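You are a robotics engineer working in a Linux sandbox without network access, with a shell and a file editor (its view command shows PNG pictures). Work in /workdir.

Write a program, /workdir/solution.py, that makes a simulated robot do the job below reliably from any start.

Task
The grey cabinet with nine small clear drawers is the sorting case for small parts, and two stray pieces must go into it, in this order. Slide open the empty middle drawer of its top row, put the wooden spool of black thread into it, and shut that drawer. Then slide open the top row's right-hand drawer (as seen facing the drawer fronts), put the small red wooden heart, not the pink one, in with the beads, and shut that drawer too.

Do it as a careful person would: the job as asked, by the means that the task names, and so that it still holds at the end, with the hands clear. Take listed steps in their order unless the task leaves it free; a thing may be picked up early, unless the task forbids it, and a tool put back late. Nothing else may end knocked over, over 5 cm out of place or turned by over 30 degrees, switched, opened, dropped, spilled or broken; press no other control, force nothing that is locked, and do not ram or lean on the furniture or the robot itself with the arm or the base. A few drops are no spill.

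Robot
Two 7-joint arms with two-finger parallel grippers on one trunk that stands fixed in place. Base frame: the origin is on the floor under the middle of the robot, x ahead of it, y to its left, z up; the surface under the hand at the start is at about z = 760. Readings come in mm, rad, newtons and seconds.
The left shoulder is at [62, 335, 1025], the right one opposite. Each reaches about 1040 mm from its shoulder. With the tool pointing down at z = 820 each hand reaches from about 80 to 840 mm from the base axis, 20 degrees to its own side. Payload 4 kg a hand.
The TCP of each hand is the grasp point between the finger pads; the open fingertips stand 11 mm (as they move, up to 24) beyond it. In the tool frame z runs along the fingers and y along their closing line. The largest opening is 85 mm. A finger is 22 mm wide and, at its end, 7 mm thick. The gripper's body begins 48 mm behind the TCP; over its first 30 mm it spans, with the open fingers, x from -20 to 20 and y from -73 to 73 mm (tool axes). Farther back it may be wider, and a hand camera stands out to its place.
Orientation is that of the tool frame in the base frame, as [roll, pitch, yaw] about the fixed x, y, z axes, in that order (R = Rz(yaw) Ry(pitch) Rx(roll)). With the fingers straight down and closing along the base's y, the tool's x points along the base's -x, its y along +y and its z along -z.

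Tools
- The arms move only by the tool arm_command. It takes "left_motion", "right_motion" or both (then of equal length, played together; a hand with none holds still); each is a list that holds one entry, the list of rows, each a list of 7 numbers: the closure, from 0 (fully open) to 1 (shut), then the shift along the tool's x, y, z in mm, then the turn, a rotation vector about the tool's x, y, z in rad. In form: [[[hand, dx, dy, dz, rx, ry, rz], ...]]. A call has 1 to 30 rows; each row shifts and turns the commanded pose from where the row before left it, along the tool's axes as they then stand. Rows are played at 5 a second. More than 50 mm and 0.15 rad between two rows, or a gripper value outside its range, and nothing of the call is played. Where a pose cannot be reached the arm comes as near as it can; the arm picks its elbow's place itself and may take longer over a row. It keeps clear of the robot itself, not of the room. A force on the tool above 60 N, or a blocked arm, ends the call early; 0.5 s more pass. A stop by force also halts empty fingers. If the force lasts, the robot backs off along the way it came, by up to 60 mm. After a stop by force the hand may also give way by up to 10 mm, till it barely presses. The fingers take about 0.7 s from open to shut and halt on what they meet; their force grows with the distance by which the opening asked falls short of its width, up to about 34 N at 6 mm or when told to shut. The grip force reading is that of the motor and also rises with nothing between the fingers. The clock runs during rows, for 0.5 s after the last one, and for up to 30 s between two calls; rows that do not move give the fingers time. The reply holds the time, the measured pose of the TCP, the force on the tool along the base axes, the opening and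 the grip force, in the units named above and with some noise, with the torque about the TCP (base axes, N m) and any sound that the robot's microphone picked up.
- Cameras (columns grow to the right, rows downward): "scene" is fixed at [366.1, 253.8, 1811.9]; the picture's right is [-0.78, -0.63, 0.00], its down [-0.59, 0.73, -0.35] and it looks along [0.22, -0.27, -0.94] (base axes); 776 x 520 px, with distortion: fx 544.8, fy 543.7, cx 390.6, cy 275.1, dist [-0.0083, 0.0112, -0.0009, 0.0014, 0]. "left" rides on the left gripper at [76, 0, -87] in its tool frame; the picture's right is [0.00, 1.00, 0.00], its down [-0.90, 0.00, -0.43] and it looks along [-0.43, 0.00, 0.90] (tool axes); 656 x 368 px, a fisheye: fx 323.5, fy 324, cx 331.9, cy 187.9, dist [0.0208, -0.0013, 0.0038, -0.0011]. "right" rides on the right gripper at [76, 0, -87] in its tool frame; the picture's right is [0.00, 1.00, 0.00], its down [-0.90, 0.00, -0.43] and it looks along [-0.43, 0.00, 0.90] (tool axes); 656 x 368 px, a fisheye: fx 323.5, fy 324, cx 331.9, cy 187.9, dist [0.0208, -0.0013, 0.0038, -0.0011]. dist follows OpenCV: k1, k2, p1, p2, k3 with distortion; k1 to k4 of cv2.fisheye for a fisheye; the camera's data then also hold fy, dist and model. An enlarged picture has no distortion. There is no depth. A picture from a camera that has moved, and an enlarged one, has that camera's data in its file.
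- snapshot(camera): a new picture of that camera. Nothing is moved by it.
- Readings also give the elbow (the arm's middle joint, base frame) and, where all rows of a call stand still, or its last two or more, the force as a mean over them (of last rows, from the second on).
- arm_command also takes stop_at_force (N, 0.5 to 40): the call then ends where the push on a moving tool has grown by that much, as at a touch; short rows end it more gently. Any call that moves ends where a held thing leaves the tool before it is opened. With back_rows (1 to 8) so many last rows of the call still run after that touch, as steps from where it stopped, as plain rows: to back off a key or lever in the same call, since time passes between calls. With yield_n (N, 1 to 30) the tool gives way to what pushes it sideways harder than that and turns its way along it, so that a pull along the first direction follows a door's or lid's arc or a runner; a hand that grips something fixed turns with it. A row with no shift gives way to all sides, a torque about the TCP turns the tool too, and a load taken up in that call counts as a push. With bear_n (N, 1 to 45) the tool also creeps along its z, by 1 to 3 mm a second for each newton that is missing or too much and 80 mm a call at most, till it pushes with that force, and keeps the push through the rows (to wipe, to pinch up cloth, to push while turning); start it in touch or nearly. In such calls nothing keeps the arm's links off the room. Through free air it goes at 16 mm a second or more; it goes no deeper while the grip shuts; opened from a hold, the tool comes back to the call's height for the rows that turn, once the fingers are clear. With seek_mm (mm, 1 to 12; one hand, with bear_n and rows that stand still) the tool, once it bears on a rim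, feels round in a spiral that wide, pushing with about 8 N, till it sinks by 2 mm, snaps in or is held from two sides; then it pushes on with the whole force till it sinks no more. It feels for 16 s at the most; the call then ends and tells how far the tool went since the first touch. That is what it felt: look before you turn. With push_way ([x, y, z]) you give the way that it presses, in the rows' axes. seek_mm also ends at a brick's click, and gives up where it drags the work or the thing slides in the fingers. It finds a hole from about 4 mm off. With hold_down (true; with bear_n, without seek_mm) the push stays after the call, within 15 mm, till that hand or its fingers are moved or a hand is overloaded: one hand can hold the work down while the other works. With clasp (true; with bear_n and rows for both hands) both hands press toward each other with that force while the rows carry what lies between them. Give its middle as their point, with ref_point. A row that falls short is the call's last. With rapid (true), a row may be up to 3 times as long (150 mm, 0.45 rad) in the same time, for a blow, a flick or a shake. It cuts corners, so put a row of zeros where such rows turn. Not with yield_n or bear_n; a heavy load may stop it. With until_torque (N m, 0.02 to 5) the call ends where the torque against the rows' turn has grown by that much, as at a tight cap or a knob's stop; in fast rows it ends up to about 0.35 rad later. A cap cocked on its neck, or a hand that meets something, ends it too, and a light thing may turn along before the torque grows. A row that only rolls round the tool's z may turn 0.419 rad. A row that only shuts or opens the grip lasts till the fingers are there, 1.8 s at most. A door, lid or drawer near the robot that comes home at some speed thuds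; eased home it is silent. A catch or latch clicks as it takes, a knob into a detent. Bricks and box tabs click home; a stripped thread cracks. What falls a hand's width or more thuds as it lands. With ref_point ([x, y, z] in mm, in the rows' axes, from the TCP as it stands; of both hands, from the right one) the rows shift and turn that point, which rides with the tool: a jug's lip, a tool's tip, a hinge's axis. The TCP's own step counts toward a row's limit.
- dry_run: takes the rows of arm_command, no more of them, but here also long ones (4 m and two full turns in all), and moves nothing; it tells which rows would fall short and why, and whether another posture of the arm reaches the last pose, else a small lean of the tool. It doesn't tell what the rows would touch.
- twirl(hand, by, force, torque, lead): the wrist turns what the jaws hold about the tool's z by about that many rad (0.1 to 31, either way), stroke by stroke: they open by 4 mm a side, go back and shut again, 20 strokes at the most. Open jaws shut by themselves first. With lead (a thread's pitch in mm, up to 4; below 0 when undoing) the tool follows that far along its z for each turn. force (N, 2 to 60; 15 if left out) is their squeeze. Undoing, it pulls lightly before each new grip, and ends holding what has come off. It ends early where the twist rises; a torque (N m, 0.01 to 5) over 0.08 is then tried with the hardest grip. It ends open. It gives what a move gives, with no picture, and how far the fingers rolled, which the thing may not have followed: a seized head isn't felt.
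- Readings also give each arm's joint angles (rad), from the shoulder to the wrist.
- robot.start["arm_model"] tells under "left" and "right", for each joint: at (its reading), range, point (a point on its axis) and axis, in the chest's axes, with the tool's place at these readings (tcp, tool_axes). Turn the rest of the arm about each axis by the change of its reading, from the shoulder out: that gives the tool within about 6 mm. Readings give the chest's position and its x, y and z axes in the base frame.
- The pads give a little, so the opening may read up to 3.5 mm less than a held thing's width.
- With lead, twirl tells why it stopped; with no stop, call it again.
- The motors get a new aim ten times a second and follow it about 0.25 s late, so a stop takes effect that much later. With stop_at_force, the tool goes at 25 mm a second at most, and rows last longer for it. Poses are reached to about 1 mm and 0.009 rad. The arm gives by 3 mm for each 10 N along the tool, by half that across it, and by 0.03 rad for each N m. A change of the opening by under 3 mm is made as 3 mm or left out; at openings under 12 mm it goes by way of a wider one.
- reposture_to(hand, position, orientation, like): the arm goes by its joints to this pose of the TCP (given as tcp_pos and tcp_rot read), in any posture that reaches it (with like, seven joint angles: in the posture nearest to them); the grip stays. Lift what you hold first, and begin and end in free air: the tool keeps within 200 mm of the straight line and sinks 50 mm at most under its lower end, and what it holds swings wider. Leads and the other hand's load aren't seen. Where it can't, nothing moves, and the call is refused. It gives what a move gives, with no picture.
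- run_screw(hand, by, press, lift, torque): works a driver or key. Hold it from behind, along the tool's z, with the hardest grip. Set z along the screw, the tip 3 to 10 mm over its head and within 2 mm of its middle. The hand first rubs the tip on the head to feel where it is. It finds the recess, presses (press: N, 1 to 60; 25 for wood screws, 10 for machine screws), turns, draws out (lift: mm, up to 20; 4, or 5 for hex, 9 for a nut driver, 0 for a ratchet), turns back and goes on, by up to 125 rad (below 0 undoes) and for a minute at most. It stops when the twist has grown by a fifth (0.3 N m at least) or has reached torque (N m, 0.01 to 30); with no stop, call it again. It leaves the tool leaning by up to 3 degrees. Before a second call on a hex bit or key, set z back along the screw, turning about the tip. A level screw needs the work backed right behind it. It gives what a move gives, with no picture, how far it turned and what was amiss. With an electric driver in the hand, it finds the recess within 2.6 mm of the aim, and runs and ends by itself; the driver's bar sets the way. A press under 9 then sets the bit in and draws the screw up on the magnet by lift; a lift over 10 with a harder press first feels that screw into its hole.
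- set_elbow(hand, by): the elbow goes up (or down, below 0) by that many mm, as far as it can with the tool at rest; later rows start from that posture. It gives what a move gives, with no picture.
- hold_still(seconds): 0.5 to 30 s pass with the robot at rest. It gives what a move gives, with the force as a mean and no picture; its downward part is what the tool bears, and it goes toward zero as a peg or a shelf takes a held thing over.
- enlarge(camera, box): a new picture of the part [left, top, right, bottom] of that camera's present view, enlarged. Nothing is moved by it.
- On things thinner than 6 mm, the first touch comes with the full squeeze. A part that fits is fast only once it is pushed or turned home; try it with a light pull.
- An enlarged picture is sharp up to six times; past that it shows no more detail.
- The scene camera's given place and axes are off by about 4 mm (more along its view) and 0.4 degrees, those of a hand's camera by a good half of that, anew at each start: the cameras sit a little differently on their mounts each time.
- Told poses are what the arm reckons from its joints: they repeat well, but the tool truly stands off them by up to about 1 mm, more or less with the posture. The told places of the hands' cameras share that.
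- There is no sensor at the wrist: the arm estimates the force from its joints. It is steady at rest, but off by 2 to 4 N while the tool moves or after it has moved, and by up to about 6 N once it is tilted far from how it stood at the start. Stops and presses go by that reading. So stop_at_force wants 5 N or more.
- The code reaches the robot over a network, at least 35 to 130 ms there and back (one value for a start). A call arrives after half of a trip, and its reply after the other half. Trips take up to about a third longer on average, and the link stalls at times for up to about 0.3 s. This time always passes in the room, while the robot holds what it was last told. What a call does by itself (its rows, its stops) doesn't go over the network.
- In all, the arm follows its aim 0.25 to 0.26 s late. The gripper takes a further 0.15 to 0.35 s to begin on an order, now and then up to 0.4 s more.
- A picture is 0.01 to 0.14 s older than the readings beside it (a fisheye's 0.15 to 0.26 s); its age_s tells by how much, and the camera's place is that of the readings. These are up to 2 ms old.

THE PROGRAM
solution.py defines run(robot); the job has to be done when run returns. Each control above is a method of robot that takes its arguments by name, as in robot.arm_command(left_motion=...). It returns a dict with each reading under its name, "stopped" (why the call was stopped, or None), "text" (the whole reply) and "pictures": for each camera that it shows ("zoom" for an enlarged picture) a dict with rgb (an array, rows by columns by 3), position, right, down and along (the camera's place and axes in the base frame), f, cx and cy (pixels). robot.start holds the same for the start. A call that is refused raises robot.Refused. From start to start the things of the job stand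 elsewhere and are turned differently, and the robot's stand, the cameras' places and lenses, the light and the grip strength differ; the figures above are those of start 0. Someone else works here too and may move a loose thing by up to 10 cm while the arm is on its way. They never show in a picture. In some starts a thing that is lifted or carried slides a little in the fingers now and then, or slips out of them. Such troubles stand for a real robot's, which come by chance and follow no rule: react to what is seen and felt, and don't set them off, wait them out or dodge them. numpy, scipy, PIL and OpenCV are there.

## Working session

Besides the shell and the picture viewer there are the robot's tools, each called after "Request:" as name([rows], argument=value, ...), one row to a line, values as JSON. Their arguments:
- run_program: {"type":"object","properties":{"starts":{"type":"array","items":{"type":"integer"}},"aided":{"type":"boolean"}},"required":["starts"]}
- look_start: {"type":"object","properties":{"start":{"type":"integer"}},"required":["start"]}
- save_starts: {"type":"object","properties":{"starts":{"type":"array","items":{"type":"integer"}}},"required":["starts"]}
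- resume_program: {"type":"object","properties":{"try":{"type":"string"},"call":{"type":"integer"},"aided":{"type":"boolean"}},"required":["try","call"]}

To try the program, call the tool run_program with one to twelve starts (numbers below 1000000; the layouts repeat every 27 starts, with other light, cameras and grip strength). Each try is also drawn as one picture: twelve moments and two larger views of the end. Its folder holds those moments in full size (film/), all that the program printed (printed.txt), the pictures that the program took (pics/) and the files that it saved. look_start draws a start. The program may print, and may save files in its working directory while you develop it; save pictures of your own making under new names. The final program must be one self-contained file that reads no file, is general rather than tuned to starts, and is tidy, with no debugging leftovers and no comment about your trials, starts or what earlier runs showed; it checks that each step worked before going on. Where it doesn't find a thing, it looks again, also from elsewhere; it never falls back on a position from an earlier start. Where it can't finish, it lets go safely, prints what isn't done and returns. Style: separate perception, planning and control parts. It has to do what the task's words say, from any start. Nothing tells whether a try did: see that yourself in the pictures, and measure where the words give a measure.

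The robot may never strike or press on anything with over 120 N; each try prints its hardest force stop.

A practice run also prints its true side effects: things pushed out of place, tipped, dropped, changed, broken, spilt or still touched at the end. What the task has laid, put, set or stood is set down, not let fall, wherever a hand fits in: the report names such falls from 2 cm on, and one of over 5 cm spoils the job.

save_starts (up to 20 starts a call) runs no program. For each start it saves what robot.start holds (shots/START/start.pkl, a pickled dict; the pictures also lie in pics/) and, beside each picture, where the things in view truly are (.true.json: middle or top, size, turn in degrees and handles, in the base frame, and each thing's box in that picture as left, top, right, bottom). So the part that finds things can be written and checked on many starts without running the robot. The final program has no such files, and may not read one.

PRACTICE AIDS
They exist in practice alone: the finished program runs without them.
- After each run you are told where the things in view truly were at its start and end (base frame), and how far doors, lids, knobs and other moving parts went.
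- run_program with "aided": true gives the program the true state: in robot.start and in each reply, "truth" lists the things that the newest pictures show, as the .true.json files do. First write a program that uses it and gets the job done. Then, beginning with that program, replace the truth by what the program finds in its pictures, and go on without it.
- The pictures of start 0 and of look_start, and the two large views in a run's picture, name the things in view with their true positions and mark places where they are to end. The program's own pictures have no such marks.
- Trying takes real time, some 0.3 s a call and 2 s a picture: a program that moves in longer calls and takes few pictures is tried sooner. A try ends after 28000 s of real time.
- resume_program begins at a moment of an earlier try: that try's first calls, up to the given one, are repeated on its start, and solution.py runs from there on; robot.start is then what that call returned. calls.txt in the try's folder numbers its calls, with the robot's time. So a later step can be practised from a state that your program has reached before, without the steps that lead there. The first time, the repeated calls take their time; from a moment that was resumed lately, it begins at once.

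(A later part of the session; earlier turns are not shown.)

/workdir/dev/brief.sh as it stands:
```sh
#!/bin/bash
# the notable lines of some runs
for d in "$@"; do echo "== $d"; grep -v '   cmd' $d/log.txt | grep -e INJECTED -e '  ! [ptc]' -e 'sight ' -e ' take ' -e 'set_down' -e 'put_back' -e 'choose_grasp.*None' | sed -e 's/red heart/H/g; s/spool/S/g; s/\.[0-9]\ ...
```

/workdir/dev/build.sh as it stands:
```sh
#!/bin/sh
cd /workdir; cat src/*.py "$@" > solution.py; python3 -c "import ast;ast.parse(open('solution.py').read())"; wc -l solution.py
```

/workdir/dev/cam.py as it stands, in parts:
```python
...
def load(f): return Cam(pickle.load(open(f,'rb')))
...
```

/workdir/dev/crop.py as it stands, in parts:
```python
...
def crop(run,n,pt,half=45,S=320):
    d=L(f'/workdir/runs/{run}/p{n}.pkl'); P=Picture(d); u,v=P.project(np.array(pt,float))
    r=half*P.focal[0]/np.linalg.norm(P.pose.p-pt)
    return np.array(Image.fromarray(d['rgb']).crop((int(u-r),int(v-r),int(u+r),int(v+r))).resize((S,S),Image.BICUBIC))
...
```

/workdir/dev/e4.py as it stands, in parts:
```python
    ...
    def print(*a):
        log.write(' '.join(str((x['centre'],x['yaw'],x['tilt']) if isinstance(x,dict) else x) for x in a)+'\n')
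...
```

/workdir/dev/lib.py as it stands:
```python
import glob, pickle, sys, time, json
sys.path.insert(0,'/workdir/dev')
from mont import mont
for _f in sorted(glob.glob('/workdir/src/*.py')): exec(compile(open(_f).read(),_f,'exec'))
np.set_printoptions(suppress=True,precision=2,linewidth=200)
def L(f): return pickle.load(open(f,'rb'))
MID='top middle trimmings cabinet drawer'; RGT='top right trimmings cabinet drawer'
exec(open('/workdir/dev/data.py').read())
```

```bash
cd /workdir && dev/brief.sh runs/022_start{140,141,144,145,124}; python3 - <<'E'
import json,glob
for s in range(27):
    seen=set()
    for f in glob.glob(f'shots/{s}/**/*.true.json',recursive=True):
        d=json.load(open(f))
        items=d if isinstance(d,list) else d.get('things',d)
        for t in items:
            if 'yarn' in str(t.get('name','')) or 'spool' in str(t.get('name','')):
                seen.add((t['name'],tuple(t.get('middle',[])),tuple(t.get('size',[]))))
    print(s,sorted(seen))
E
```

```text
== runs/022_start140
  52.9 sight  [S pic5]  -> S(S [497, 295, 781] m0.86) 
  82.1 sight  [S pic8]  -> S(S [497, 295, 781] m0.95) 
  91.7 take left [G(left P([495, 298, 799] t30 h-60) w27.2 c1.2)]  -> True at [495, 298, 854] w27.2 j3=-0.90
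 110.0 set_down left [P([725, 18, 953] t30 h0)] [25] -> True at [726, 19, 1027] w34.0 j3=0.64
 112.9 sight  [S pic9]  -> S(S [728, 17, 934] m0.94) 
 146.7 sight  [H pic12]  -> S(H [495, -244, 762] m0.91) 
 176.3 sight  [H pic15]  -> S(H [495, -245, 762] m0.93) 
 188.8 take right [G(right P([496, -250, 784] t0 h42) w28.4 c3.6)]  -> True at [496, -250, 839] w28.1 j3=-0.58
 192.6   ! put the H has slid in the fingers and is taken anew
 204.2 set_down right [P([553, -400, 784] t0 h1)] [inf] -> True at [552, -399, 857] w32.8 j3=-0.41
 204.2 put_back  [right]  -> None 
 209.5 sight  [H pic16]  -> S(H [552, -397, 762] m0.92) 
 213.4 sight  [H pic17]  -> S(H [553, -397, 762] m0.94) 
 226.0 take right [G(right P([551, -401, 784] t0 h2) w28.4 c3.1)]  -> True at [552, -400, 839] w27.5 j3=-0.37
 244.4 set_down right [P([732, -98, 942] t15 h1)] [25] -> True at [732, -98, 1014] w31.7 j3=-0.31
 247.3 sight  [H pic18]  -> S(H [737, -94, 915] m0.92) 
== runs/022_start141
  53.8 sight  [S pic5]  -> S(S [585, 84, 781] m0.88) 
  79.0 sight  [S pic8]  -> S(S [586, 85, 781] m0.94) 
  88.3 take left [G(left P([583, 85, 799] t30 h-15) w27.2 c0.7)]  -> True at [582, 85, 855] w27.6 j3=-0.24
 105.0 set_down left [P([674, -32, 953] t30 h0)] [25] -> True at [675, -32, 1026] w35.2 j3=-0.39
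 107.6 sight  [S pic9]  -> S(S [677, -33, 934] m0.94) 
 138.2 sight  [H pic12]  -> S(H [557, -338, 762] m0.93) 
 164.0 sight  [H pic15]  -> S(H [557, -339, 762] m0.93) 
 176.2 take right [G(right P([554, -341, 784] t0 h-24) w28.4 c1.9)]  -> True at [554, -342, 839] w28.0 j3=-0.53
 182.8   ! put the H slipped out of the right hand
 189.0 sight  [H pic16]  -> S(H [582, -197, 762] m0.92) 
 189.0 choose_grasp  [S(H [582, -197, 762] m0.92) C(726.7 -33.5 0.56 {0: -0, -1: 113.0})]  -> None 
 223.7 sight  [H pic19]  -> S(H [582, -197, 762] m0.94) 
 235.1 take right [G(right P([586, -195, 784] t0 h-29) w28.4 c1.9)]  -> True at [586, -195, 838] w28.0 j3=-0.39
 284.2 set_down right [P([694, -152, 941] t10 h1)] [25] -> True at [694, -151, 1015] w32.4 j3=-0.52
 287.0 sight  [H pic22]  -> S(H [696, -156, 915] m0.90) 
== runs/022_start144
  52.9 sight  [S pic5]  -> S(S [577, 132, 781] m0.86) 
  77.8 sight  [S pic8]  -> S(S [577, 133, 781] m0.93) 
  87.2 take left [G(left P([574, 133, 799] t30 h0) w27.4 c0.5)]  -> True at [574, 133, 853] w27.6 j3=-0.09
 104.0 set_down left [P([724, 20, 953] t30 h-0)] [25] -> True at [725, 20, 1025] w34.7 j3=-0.50
 106.6 sight  [S pic9]  -> S(S [727, 21, 934] m0.94) 
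 136.9 sight  [H pic12]  -> S(H [480, -231, 762] m0.90) 
 165.3 sight  [H pic15]  -> S(H [481, -232, 762] m0.92) 
 177.3 take right [G(right P([480, -227, 784] t0 h45) w28.4 c3.8)]  -> True at [480, -227, 839] w27.6 j3=-0.55
 181.0   ! put the H slipped out of the right hand
 187.5 sight  [H pic16]  -> S(H [651, -258, 762] m0.90) 
 192.1 sight  [H pic17]  -> S(H [653, -258, 762] m0.92) 
 204.5 take right [G(right P([655, -254, 784] t0 h5) w28.4 c3.4)]  -> True at [656, -254, 839] w27.6 j3=-0.39
 220.9 set_down right [P([742, -96, 945] t20 h-0)] [25] -> True at [742, -97, 1017] w31.3 j3=-0.33
 223.5 sight  [H pic18]  -> S(H [747, -101, 915] m0.92) 
== runs/022_start145
  58.0 sight  [S pic8]  -> S(S [462, 103, 781] m0.87) 
  83.4 sight  [S pic11]  -> S(S [461, 103, 781] m0.95) 
  92.7 take left [G(left P([459, 103, 799] t20 h0) w27.2 c0.3)]  -> True at [460, 103, 854] w27.1 j3=-0.27
 110.0 set_down left [P([676, 18, 953] t20 h0)] [25] -> True at [676, 17, 1025] w33.7 j3=-0.50
 112.8 sight  [S pic12]  -> S(S [677, 16, 934] m0.88) 
 143.1 sight  [H pic15]  -> S(H [571, -246, 762] m0.93) 
 169.1 sight  [H pic18]  -> S(H [572, -247, 762] m0.94) 
 183.1 take right [G(right P([576, -245, 784] t0 h-37) w28.4 c3.2)]  -> False at [576, -245, 839] w48.5 j3=-0.28
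 189.1 sight  [H pic19]  -> S(H [483, -284, 762] m0.93) 
 192.7 sight  [H pic20]  -> S(H [483, -284, 762] m0.93) 
 204.6 take right [G(right P([488, -282, 784] t0 h-40) w28.4 c2.4)]  -> True at [489, -283, 838] w27.7 j3=-0.21
 222.0 set_down right [P([691, -99, 942] t15 h1)] [25] -> True at [691, -98, 1015] w33.3 j3=-0.35
 225.0 sight  [H pic21]  -> S(H [695, -104, 915] m0.92) 
== runs/022_start124
  52.3 sight  [S pic5]  -> S(S [624, 269, 781] m0.84) 
  88.8 sight  [S pic8]  -> S(S [624, 269, 781] m0.94) 
  98.3 take left [G(left P([621, 269, 799] t30 h0) w27.4 c0.5)]  -> True at [621, 269, 854] w27.6 j3=0.42
 115.5 set_down left [P([727, 17, 953] t30 h0)] [25] -> True at [728, 17, 1027] w34.8 j3=1.03
 118.6 sight  [S pic9]  -> S(S [730, 16, 934] m0.94) 
 152.9 sight  [H pic12]  -> S(H [675, -209, 762] m0.95) 
 152.9 choose_grasp  [S(H [675, -209, 762] m0.95) C(780.3 15.2 0.72 {0: -0, -1: 113.0})]  -> None 
 157.9 sight  [H pic13]  -> S(H [675, -209, 762] m0.94) 
 170.4 take right [G(right P([679, -211, 784] t0 h-81) w28.4 c4.5)]  -> True at [680, -210, 838] w28.1 j3=0.16
 218.5 set_down right [P([744, -101, 945] t20 h1)] [25] -> True at [744, -101, 1017] w32.5 j3=-0.12
 221.2 sight  [H pic16]  -> S(H [749, -105, 915] m0.92) 
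0 [('thread spool', (), (28.0, 28.0, 43.0))]
1 [('thread spool', (), (28.0, 28.0, 43.0))]
2 [('thread spool', (), (28.0, 28.0, 43.0))]
3 [('thread spool', (), (28.0, 28.0, 43.0))]
4 [('thread spool', (), (28.0, 28.0, 43.0))]
5 [('thread spool', (), (28.0, 28.0, 43.0))]
6 [('thread spool', (), (28.0, 28.0, 43.0))]
7 [('thread spool', (), (28.0, 28.0, 43.0))]
8 [('thread spool', (), (28.0, 28.0, 43.0))]
9 [('thread spool', (), (28.0, 28.0, 43.0))]
10 [('thread spool', (), (28.0, 28.0, 43.0))]
11 [('thread spool', (), (28.0, 28.0, 43.0))]
12 [('thread spool', (), (28.0, 28.0, 43.0))]
13 [('thread spool', (), (28.0, 28.0, 43.0))]
14 [('thread spool', (), (28.0, 28.0, 43.0))]
15 [('thread spool', (), (28.0, 28.0, 43.0))]
16 [('thread spool', (), (28.0, 28.0, 43.0))]
17 [('thread spool', (), (28.0, 28.0, 43.0))]
18 [('thread spool', (), (28.0, 28.0, 43.0))]
19 [('thread spool', (), (28.0, 28.0, 43.0))]
20 [('thread spool', (), (28.0, 28.0, 43.0))]
21 [('thread spool', (), (28.0, 28.0, 43.0))]
22 [('thread spool', (), (28.0, 28.0, 43.0))]
23 [('thread spool', (), (28.0, 28.0, 43.0))]
24 [('thread spool', (), (28.0, 28.0, 43.0))]
25 [('thread spool', (), (28.0, 28.0, 43.0))]
26 [('thread spool', (), (28.0, 28.0, 43.0))]
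```

View /workdir/runs/022_start124/film.png

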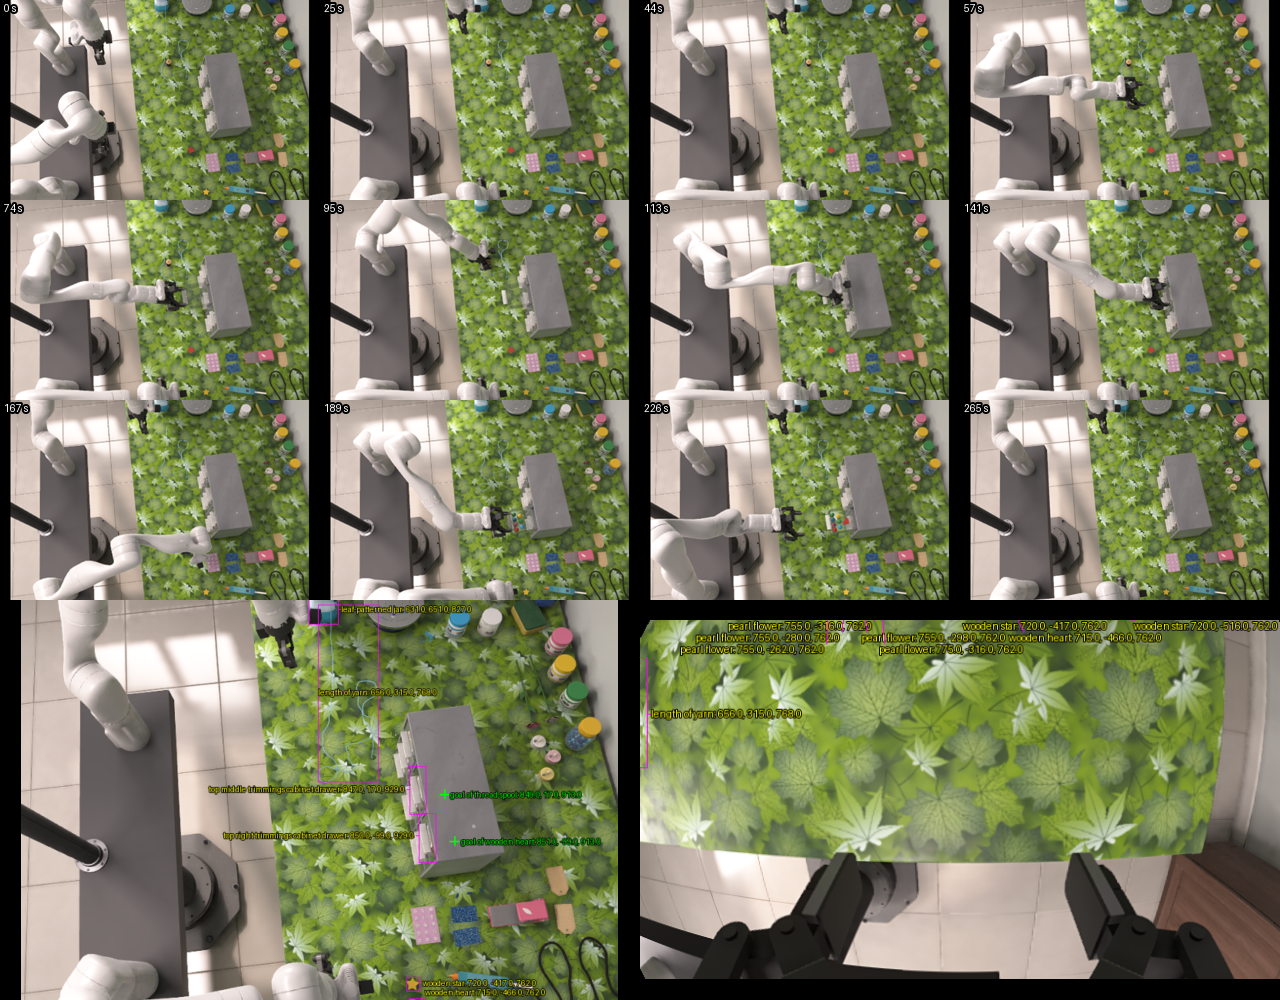

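```bash
cd /workdir && ls runs/022_start124/film; python3 - <<'E'
import cv2,glob,numpy as np
out=[]
for r in ('022_start124','022_start144'):
    fs=sorted(glob.glob(f'runs/{r}/film/*'))
    a,b=cv2.imread(fs[2]),cv2.imread(fs[11])
    print(a.shape,fs[2],fs[11])
    out.append(np.hstack([cv2.resize(x[0:260,340:560],None,fx=2.2,fy=2.2,interpolation=cv2.INTER_CUBIC) for x in (a,b)]))
cv2.imwrite('view/crop.png',np.vstack(out))
E
```

```text
00_0s.png
01_25s.png
02_44s.png
03_57s.png
04_74s.png
05_95s.png
06_113s.png
07_141s.png
08_167s.png
09_189s.png
10_226s.png
11_265s.png
(400, 640, 3) runs/022_start124/film/02_44s.png runs/022_start124/film/11_265s.png
(400, 640, 3) runs/022_start144/film/02_44s.png runs/022_start144/film/11_259s.png
```

View /workdir/view/crop.png

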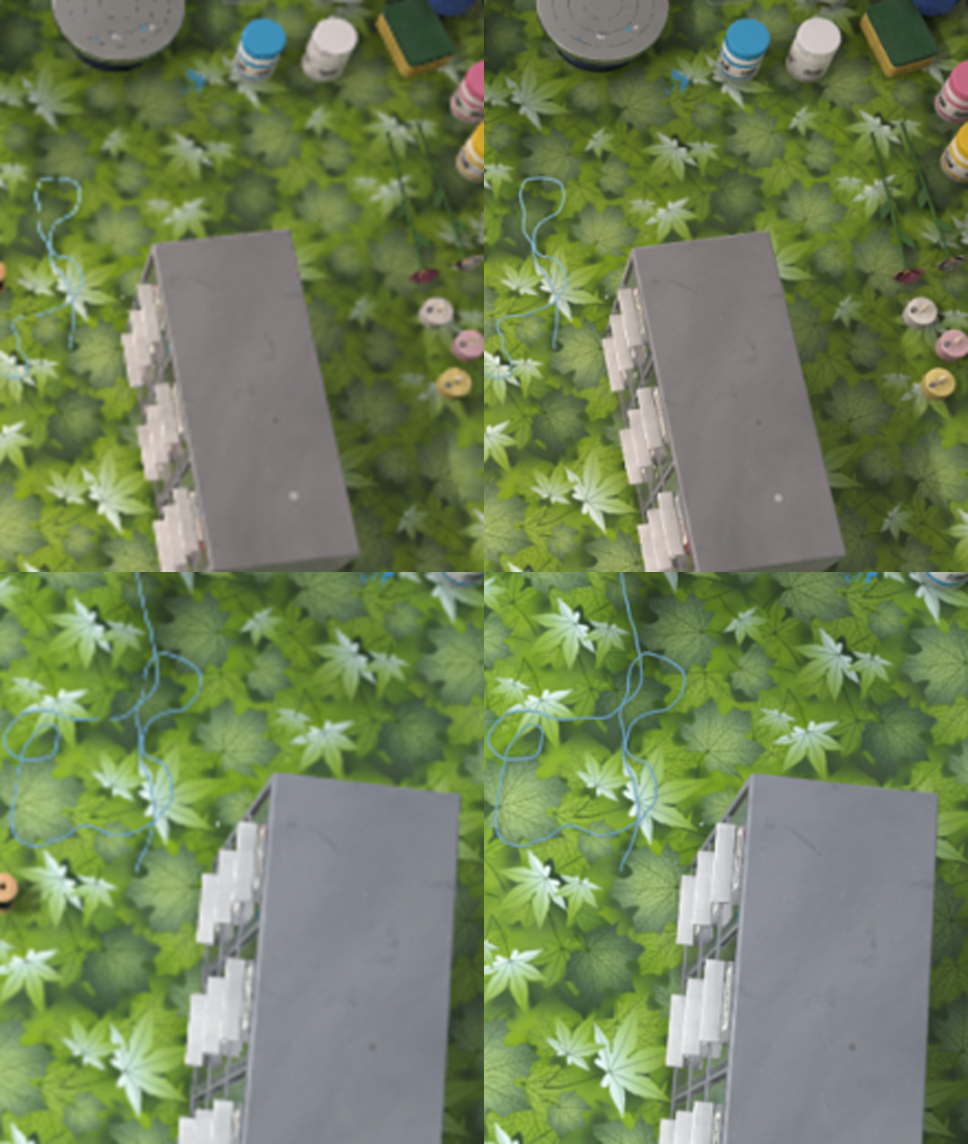

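```bash
cd /workdir && awk '$1>170 && $1<184' runs/022_start141/log.txt | cut -c1-260; echo; awk '$1>172 && $1<183' runs/022_start144/log.txt | cut -c1-260; echo;  awk '$1>184 && $1<194' runs/022_start140/log.txt | cut -c1-260; cat dev/widths.py
```

```text
 171.7   STOP right stopped in row 13 (right hand): the force on the tool changed by as much as was asked; the commanded pose now lies on the row's line, as far along as the tool got [] [554.8, -340.8, 781.0] F [1.0, 0.4, 1.7] w 48.4
 171.7     cmd right 16 [554.8, -340.8, 781.0] F [1.0, 0.4, 1.7] w 48.4 [-0.318, 0.827, -0.48, 1.66, 0.506, 0.78, -0.819]
 171.7 feel right [P([554.2, -341.7, 774.1] t0 h-24) 1.0] [5.0] -> False at [554.8, -340.8, 781.0] w48.4 j3=-0.48
 172.7     cmd right 2 [554.4, -342.5, 783.9] F [1.6, 0.6, -0.2] w 48.4 [-0.321, 0.822, -0.48, 1.66, 0.501, 0.784, -0.822]
 172.7 find_table right [G(right P([554.2, -341.7, 784.1] t0 h-24) w28.4 c1.9)]  -> True at [554.4, -342.5, 783.9] w48.4 j3=-0.48
 174.2     cmd right 2 [554.1, -341.9, 784.0] F [1.1, 0.5, -0.3] w 28.0 [-0.325, 0.824, -0.485, 1.656, 0.497, 0.789, -0.813]
 174.2 grip right [0.0]  -> None at [554.1, -341.9, 784.0] w28.0 j3=-0.48
 176.2     cmd right 7 [554.7, -342.9, 839.2] F [1.9, -0.5, -0.9] w 28.0 [-0.351, 0.737, -0.525, 1.613, 0.435, 0.913, -0.763]
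 176.2 take right [G(right P([554.2, -341.7, 784.1] t0 h-24) w28.4 c1.9)]  -> True at [554.7, -342.9, 839.2] w28.0 j3=-0.53
 179.1     cmd right 6 [589.7, -310.8, 838.9] F [0.5, 0.0, 0.2] w 28.0 [-0.323, 0.831, -0.635, 1.477, 0.538, 1.014, -0.44]
 182.8   STOP right stopped in row 16 (right hand): the held thing left the tool; the commanded pose is now the measured one ['heard: thud'] [636.3, -233.8, 1012.8] F [-0.7, -0.2, -0.5] w 0.0
 182.8     cmd right 25 [636.3, -233.8, 1012.8] F [-0.7, -0.2, -0.5] w 0.0 [-0.145, 0.721, -0.696, 1.065, 0.475, 1.415, -0.454]
 182.8   ! put the red heart slipped out of the right hand

 172.8   STOP right stopped in row 12 (right hand): the force on the tool changed by as much as was asked; the commanded pose now lies on the row's line, as far along as the tool got [] [480.5, -228.1, 781.4] F [-0.6, -0.4, 1.2] w 48.3
 172.8     cmd right 16 [480.5, -228.1, 781.4] F [-0.6, -0.4, 1.2] w 48.3 [-0.089, 0.735, -0.48, 1.887, 0.538, 0.646, 0.054]
 172.8 feel right [P([480.3, -227.8, 774.1] t0 h45) 1.0] [5.0] -> False at [480.5, -228.1, 781.4] w48.3 j3=-0.48
 173.8     cmd right 2 [480.0, -227.7, 784.3] F [-0.5, -0.1, -0.9] w 48.3 [-0.082, 0.731, -0.482, 1.876, 0.531, 0.67, 0.056]
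 173.8 find_table right [G(right P([480.3, -227.8, 784.1] t0 h45) w28.4 c3.8)]  -> True at [480.0, -227.7, 784.3] w48.3 j3=-0.48
 175.3     cmd right 2 [480.1, -227.7, 784.4] F [-0.7, 0.0, -0.7] w 27.6 [-0.082, 0.731, -0.482, 1.874, 0.531, 0.67, 0.056]
 175.3 grip right [0.0]  -> None at [480.1, -227.7, 784.4] w27.6 j3=-0.48
 177.3     cmd right 7 [480.4, -227.4, 839.3] F [-3.2, -0.9, -1.1] w 27.6 [-0.129, 0.635, -0.55, 1.831, 0.45, 0.808, 0.122]
 177.3 take right [G(right P([480.3, -227.8, 784.1] t0 h45) w28.4 c3.8)]  -> True at [480.4, -227.4, 839.3] w27.6 j3=-0.55
 181.0   STOP right stopped in row 10 (right hand): the held thing left the tool; the commanded pose is now the measured one [] [638.4, -255.0, 838.3] F [-1.3, 0.2, -0.6] w 0.0
 181.0     cmd right 10 [638.4, -255.0, 838.3] F [-1.3, 0.2, -0.6] w 0.0 [-0.028, 0.866, -0.311, 1.25, 0.272, 1.07, -0.311]
 181.0   ! put the red heart slipped out of the right hand
 182.9     cmd right 2 [638.4, -255.0, 838.6] F [-1.3, 0.2, -0.6] w 85.1 [-0.028, 0.866, -0.311, 1.251, 0.272, 1.07, -0.311]
 182.9 grip right [85.0]  -> None at [638.4, -255.0, 838.6] w85.1 j3=-0.31

 184.1   STOP right stopped in row 12 (right hand): the force on the tool changed by as much as was asked; the commanded pose now lies on the row's line, as far along as the tool got [] [497.1, -250.0, 781.0] F [0.6, 2.2, 3.8] w 48.4
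 184.1     cmd right 16 [497.1, -250.0, 781.0] F [0.6, 2.2, 3.8] w 48.4 [-0.164, 0.763, -0.517, 1.843, 0.565, 0.682, 0.044]
 184.1 feel right [P([496.4, -250.1, 774.1] t0 h42) 1.0] [5.0] -> False at [497.1, -250.0, 781.0] w48.4 j3=-0.52
 185.1     cmd right 2 [496.5, -250.1, 784.1] F [-0.3, 0.7, 3.4] w 48.4 [-0.159, 0.757, -0.517, 1.838, 0.562, 0.698, 0.042]
 185.1 find_table right [G(right P([496.4, -250.1, 784.1] t0 h42) w28.4 c3.6)]  -> True at [496.5, -250.1, 784.1] w48.4 j3=-0.52
 186.8     cmd right 2 [496.5, -250.1, 784.1] F [-0.3, 0.7, 3.4] w 28.1 [-0.159, 0.757, -0.517, 1.838, 0.562, 0.698, 0.044]
 186.8 grip right [0.0]  -> None at [496.5, -250.1, 784.1] w28.1 j3=-0.52
 188.8     cmd right 7 [496.4, -250.1, 839.0] F [0.0, 0.9, 1.8] w 28.1 [-0.204, 0.661, -0.583, 1.796, 0.482, 0.831, 0.108]
 188.8 take right [G(right P([496.4, -250.1, 784.1] t0 h42) w28.4 c3.6)]  -> True at [496.4, -250.1, 839.0] w28.1 j3=-0.58
 192.6     cmd right 9 [637.2, -259.2, 838.5] F [-2.7, 1.9, 2.5] w 27.5 [-0.058, 0.867, -0.358, 1.262, 0.316, 1.068, -0.328]
 192.6   ! put the red heart has slid in the fingers and is taken anew
import glob,re,sys
for f in sorted(sum((glob.glob(g+'/log.txt') for g in sys.argv[1:]),[])):
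    hand=None; out=[]
    for l in open(f):
        m=re.search(r' take (\w+) .*-> True .* w([\d.]+)',l)
        if m: hand=m.group(1); out.append(' | '+hand[0]+':'+m.group(2)); continue
        if hand and f' cmd {hand} ' in l: out.append(re.search(r' w ([\d.]+)',l).group(1))
        if hand and (f' grip {hand}' in l or 'slipped' in l): hand=None
    print(f[5:-8],' '.join(out))
```

```bash
cd /workdir && python3 dev/widths.py 'runs/01[3-79]_*' 'runs/022_*' | cut -c1-230; grep -l "spool slipped" runs/*/log.txt; echo; grep -h -B0 "held thing left" runs/0{1[3-79],22}_*/log.txt | sed 's/stopped in row//; s/the held thing left the tool; the commanded pose is now the measured one//' | cut -c1-150
```

```text
013_start54  | l:27.2 27.2 27.2 27.2 34.0  | r:28.8 28.8 0.0  | r:32.0 32.0 32.0 32.0 36.4
013_start56  | l:27.2 27.2 27.2 27.2 34.0  | r:32.0 30.4 30.0 30.0 36.4
013_start58  | l:27.1 27.1 27.1 27.1 34.1  | r:31.9 0.0 85.2  | r:31.9 31.9 31.9 31.9 34.3
013_start61  | l:27.5 27.5 27.2 27.2 34.9  | r:32.0 32.0 30.4 30.4 30.4 36.7
013_start66  | l:27.3 27.3 27.3 27.3 27.3 34.0  | r:32.1 32.1 32.1 32.1 36.5
013_start69  | l:27.1 27.1 27.1 27.1 27.1 34.1  | r:31.9 31.9 31.9 31.9 36.5
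014_start71  | l:27.4 27.4 27.4 27.4 34.9  | r:32.0 32.0 32.0 32.0 32.0 36.4
014_start74  | l:27.6 27.6 27.6 27.6 34.8  | r:32.0 32.0 32.0 32.0 32.0 36.4
014_start79  | l:27.6 27.6 27.6 27.6 34.8  | r:31.9 31.9 31.9 31.9 36.5
014_start93  | l:27.1 27.1 27.1 27.1 34.0  | r:32.0 32.0 32.0 32.0 36.3
015_start55  | l:27.1 33.1 0.0  | r:32.0 32.0 38.4 0.0
015_start57  | l:27.6 34.1 0.0  | r:31.9 31.9 38.4 0.0  | r:31.9 31.9 31.9 31.9 36.3
015_start59  | l:27.2 33.3 0.0
015_start60  | l:27.6 34.1 0.0  | l:43.2 42.9 42.9 42.9 50.7  | r:32.0 30.7 36.9 0.0
015_start62  | l:27.7 27.7 33.7 0.0  | r:32.0 38.3 0.0  | r:27.7 27.7 27.7 27.7 32.3
015_start63  | l:27.3 33.6 0.0
016_start64  | l:27.3 27.3 32.8 0.0  | l:27.6 27.6 27.6 27.6 27.6 27.6 35.1  | r:32.0
016_start65  | l:27.5 27.5 33.1 0.0  | l:16.7 16.7 16.7 16.7 16.7 32.8  | r:32.0 37.6 0.0  | r:32.0 32.0 32.0 32.0 32.0 36.4
016_start67  | l:27.2 32.8 0.0  | l:27.2 27.2 27.2 27.2 27.2 34.1  | r:32.0 32.0 38.4 0.0
016_start68  | l:27.3 27.3 33.9 0.0  | l:16.5 16.5 16.5 16.5 16.5 32.5  | r:31.9 38.3 0.0  | r:31.9 31.9 31.9 31.9 31.9 36.5
016_start70  | l:27.5 27.5 34.0 0.0  | l:16.3 16.3 16.3 16.3 16.3 32.3  | r:32.0 32.0 38.4 0.0  | r:32.0 32.0 30.9 30.9 30.9 36.7
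016_start72  | l:27.5 33.2 0.0  | l:16.5 16.5 16.5 16.5 16.5 32.8  | r:32.0 38.5 0.0  | r:32.0 32.0 32.0 32.0 32.0 36.5
017_start118  | l:27.6 27.6 27.6 27.6 27.6 34.8  | r:32.0 32.0 32.0 32.0 32.0 36.4
017_start120  | l:27.1 27.1 27.1 27.1 27.1 34.0  | r:31.9 31.9 31.9 31.9 31.9 36.4
017_start124  | l:27.6 27.6 27.6 27.6 27.6 34.8
017_start127  | l:27.3 27.3 27.3 27.3 27.3 27.3 34.6  | r:31.8 31.8 31.8 31.8 31.8 36.4
017_start130  | l:27.2 27.2 27.2 27.2 27.2 33.5  | l:27.2 27.2 27.2 27.2 27.2 34.0  | r:32.0 30.4 0.0
017_start131  | l:27.6 27.6 27.6 27.6 27.6 27.6 35.1  | r:31.9 31.9 31.9 31.9 31.9 31.9 35.9
017_start132  | l:27.1 27.1 27.1 27.1 27.1 34.0  | r:32.0 32.0 32.0 32.0 32.0 32.0 36.3
019_start130  | l:27.2 27.2 27.2 27.2 27.2 27.2 33.5  | r:27.6 27.6 27.6 27.6 27.6 32.5
019_start54  | l:27.2 27.2 27.2 27.2 27.2 34.0  | r:28.8 0.0 84.8  | r:28.0 28.0 28.0 28.0 28.0 32.4
019_start56  | l:27.2 27.2 27.2 27.2 27.2 34.0  | r:27.6 26.8 0.0  | r:28.1 28.1 28.1 28.1 28.1 32.8
019_start58  | l:27.1 27.1 27.1 27.1 27.1 34.1  | r:28.1 28.1 28.1 28.1 28.1 28.1 32.4
019_start61  | l:27.5 27.5 27.5 27.5 27.5 34.9  | r:28.1 28.1 28.1 28.1 28.1 28.1 32.5
022_start124  | l:27.6 27.6 27.6 27.6 27.6 34.8  | r:28.1 28.1 28.1 28.1 28.1 28.1 32.5
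022_start140  | l:27.2 27.2 27.2 27.2 27.2 34.0  | r:28.1 27.5 27.5 27.5 27.5 32.8  | r:27.5 27.5 27.5 27.5 27.5 31.7
022_start141  | l:27.6 27.6 27.6 27.6 27.6 35.2  | r:28.0 28.0 0.0  | r:28.0 28.0 27.6 27.6 27.6 27.6 32.4
022_start142  | l:27.6 27.6 27.1 27.1 27.1 34.7  | r:28.1 28.1 28.1 28.1 28.1 28.1 32.9
022_start143  | l:27.6 27.6 27.6 27.6 27.6 34.7  | r:28.1 28.1 28.1 28.1 28.1 32.9
022_start144  | l:27.6 27.6 27.6 27.6 27.6 34.7  | r:27.6 0.0  | r:27.6 27.6 27.6 27.6 27.6 31.3
022_start145  | l:27.1 27.1 27.1 27.1 27.1 33.7  | r:27.7 27.7 27.7 27.7 27.7 30.4
022_start146  | l:27.2 27.2 27.2 27.2 27.2 33.6  | r:28.0 28.0 28.0 28.0 28.0 32.3
runs/015_start55/log.txt
runs/015_start57/log.txt
runs/015_start59/log.txt
runs/015_start60/log.txt
runs/015_start62/log.txt
runs/015_start63/log.txt
runs/016_start64/log.txt
runs/016_start65/log.txt
runs/016_start67/log.txt
runs/016_start68/log.txt
runs/016_start70/log.txt
runs/016_start72/log.txt

 196.7   STOP right  7 (right hand):  ['heard: thud'] [534.7, -341.5, 950.1] F [0.8, 0.5, 0.8] w 0.0
--
 170.0   STOP right  15 (right hand):  [] [590.3, -404.1, 840.1] F [1.2, 4.6, -0.4] w 0.0
--
 234.9   STOP right  14 (right hand):  ['heard: thud'] [607.9, -229.7, 1017.0] F [0.2, -2.1, 2.5] w 0.0
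--
 168.9   STOP right  12 (right hand):  [] [535.0, -342.4, 838.7] F [0.8, -1.0, -0.1] w 0.0
--
 198.6   STOP right  1 (right hand):  [] [638.2, -257.1, 841.1] F [-1.4, 2.0, -1.2] w 0.0
--
 182.8   STOP right  16 (right hand):  ['heard: thud'] [636.3, -233.8, 1012.8] F [-0.7, -0.2, -0.5] w 0.0
--
 181.0   STOP right  10 (right hand):  [] [638.4, -255.0, 838.3] F [-1.3, 0.2, -0.6] w 0.0
```

```bash
cd /workdir && cat dev/inject.py; cat dev/t21.py
```

```text
# ---- dev only: let go of each piece once, somewhere along the carry ----
_play=Hand.play; _inj={}
DROP={'spool':(8,38),'red heart':(8,38)}
def _iplay(self,poses,**o):
    if self.grasp and self.grasp.piece.name in DROP:
        n=self.grasp.piece.name
        if n not in _inj:
            seed=int(abs(sum(self.robot.start['left_tcp_pos'])*10+sum(self.robot.start['right_tcp_pos'])*70))+len(n)
            _inj[n]=int(np.random.default_rng(seed).integers(*DROP[n]))
        if _inj[n] is not None:
            if _inj[n]<len(poses) and len(poses)>2:
                k=_inj[n]; _inj[n]=None
                part=poses[:min(k+4,30)]; rows=[]; k=min(k,len(part)-2)
                for i,(last,pose) in enumerate(zip([self.aim]+part,part)):
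                    s,r=last.gap(pose)
                    rows.append([1.0 if i<k else 1-(self.width+6)/85,*(last.R.T@s).tolist(),*r.tolist()])
                self.robot.arm_command(**{f'{self.name}_motion':[rows]})
                self.read(self.robot.arm_command(**{f'{self.name}_motion':[[[1.0,0,0,0,0,0,0]]*2]}))
                self.aim=self.pose
                LOG('INJECTED DROP',n,_f(self.pose),self.width)
                self.check_hold(); return False
            _inj[n]=max(0,_inj[n]-len(poses))
    return _play(self,poses,**o)
Hand.play=_iplay
exec(open('/workdir/dev/lib.py').read())
import ast
st=L('shots/0/start.pkl'); arms={n:Arm(st,n) for n in SIDES}
def pts(a,j):
    R,p,out=np.eye(3),np.zeros(3),[]
    for axis,point,step in zip(a.axes,a.points,turn(a.axes*(j-a.zero)[:,None])):
        out.append(R@point+p); R,p=R@step,R@(point-step@point)+p
    return np.array(out)
rows=[]
for f in sorted(glob.glob('runs/019*/log.txt')):
    for l in open(f):
        if '   cmd ' in l:
            h=l.split()[2]; j=np.array(ast.literal_eval(l[l.rindex('['):])); P=pts(arms[h],j)
            seg=P[3]+np.linspace(0,1,11)[:,None]*(P[5]-P[3]); d=np.hypot(seg[:,0],seg[:,1]); i=d.argmin()
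            rows.append((d.min(),f[5:-8],l.split()[0],h,P[3].round(),P[5].round(),j))
rows.sort(key=lambda r:r[0])
for r in rows[:25]: print(*r)
print([r for r in rows if r[1]=='017_start130' and r[2]=='102.1'])
```

```bash
cd /workdir && sed -i "s#runs/019\*#runs/02[12]*#; s/rows\[:25\]/rows[:10]/; /^print(\[r for/d" dev/t21.py && python3 dev/t21.py; dev/build.sh dev/log.py dev/inject.py
```

```text
58.288003231270366 021_start0 108.8 right [  40.   42. 1221.] [ 349.    4. 1175.] [ 1.66  1.07  1.56  1.82 -0.74  0.81 -0.55]
86.34516475700599 022_start143 120.1 left [  56.   66. 1353.] [ 276.  -32. 1150.] [ 1.62  0.67  0.88  1.91  1.14  0.35 -2.04]
94.68167007605892 022_start124 76.5 left [  94.    7. 1292.] [ 354.   18. 1116.] [ 1.49  0.87  1.1   1.92  0.25 -0.05 -1.17]
113.65852812516823 021_start4 58.6 right [ 110.   28. 1240.] [ 256. -123. 1006.] [ 1.45  1.02  0.93  2.42 -0.12 -0.64 -0.96]
116.72598377006317 022_start124 56.7 left [ 114.   23. 1308.] [ 387.   22. 1151.] [ 1.42  0.82  1.1   1.82 -1.07  0.05  0.23]
122.36345417541479 022_start146 129.8 left [  45.  115. 1386.] [ 226.   17. 1149.] [ 1.68  0.53  0.82  2.13  1.49  0.46 -2.39]
124.62010437876724 022_start124 74.9 left [ 124.    7. 1287.] [ 384.   18. 1111.] [ 1.4   0.89  1.04  1.85  0.27 -0.05 -1.17]
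124.6689293474128 022_start124 73.6 left [ 124.    7. 1287.] [ 384.   18. 1109.] [ 1.4   0.89  1.04  1.85  0.27 -0.05 -1.17]
132.20511365913106 022_start124 72.2 left [ 132.    7. 1286.] [ 393.   17. 1110.] [ 1.38  0.89  1.03  1.82  0.28 -0.04 -1.17]
142.47336833162586 022_start142 118.1 left [ 101.  101. 1375.] [ 274.  -35. 1150.] [ 1.42  0.58  0.55  1.9   1.36  0.55 -2.2 ]
1566 solution.py
```

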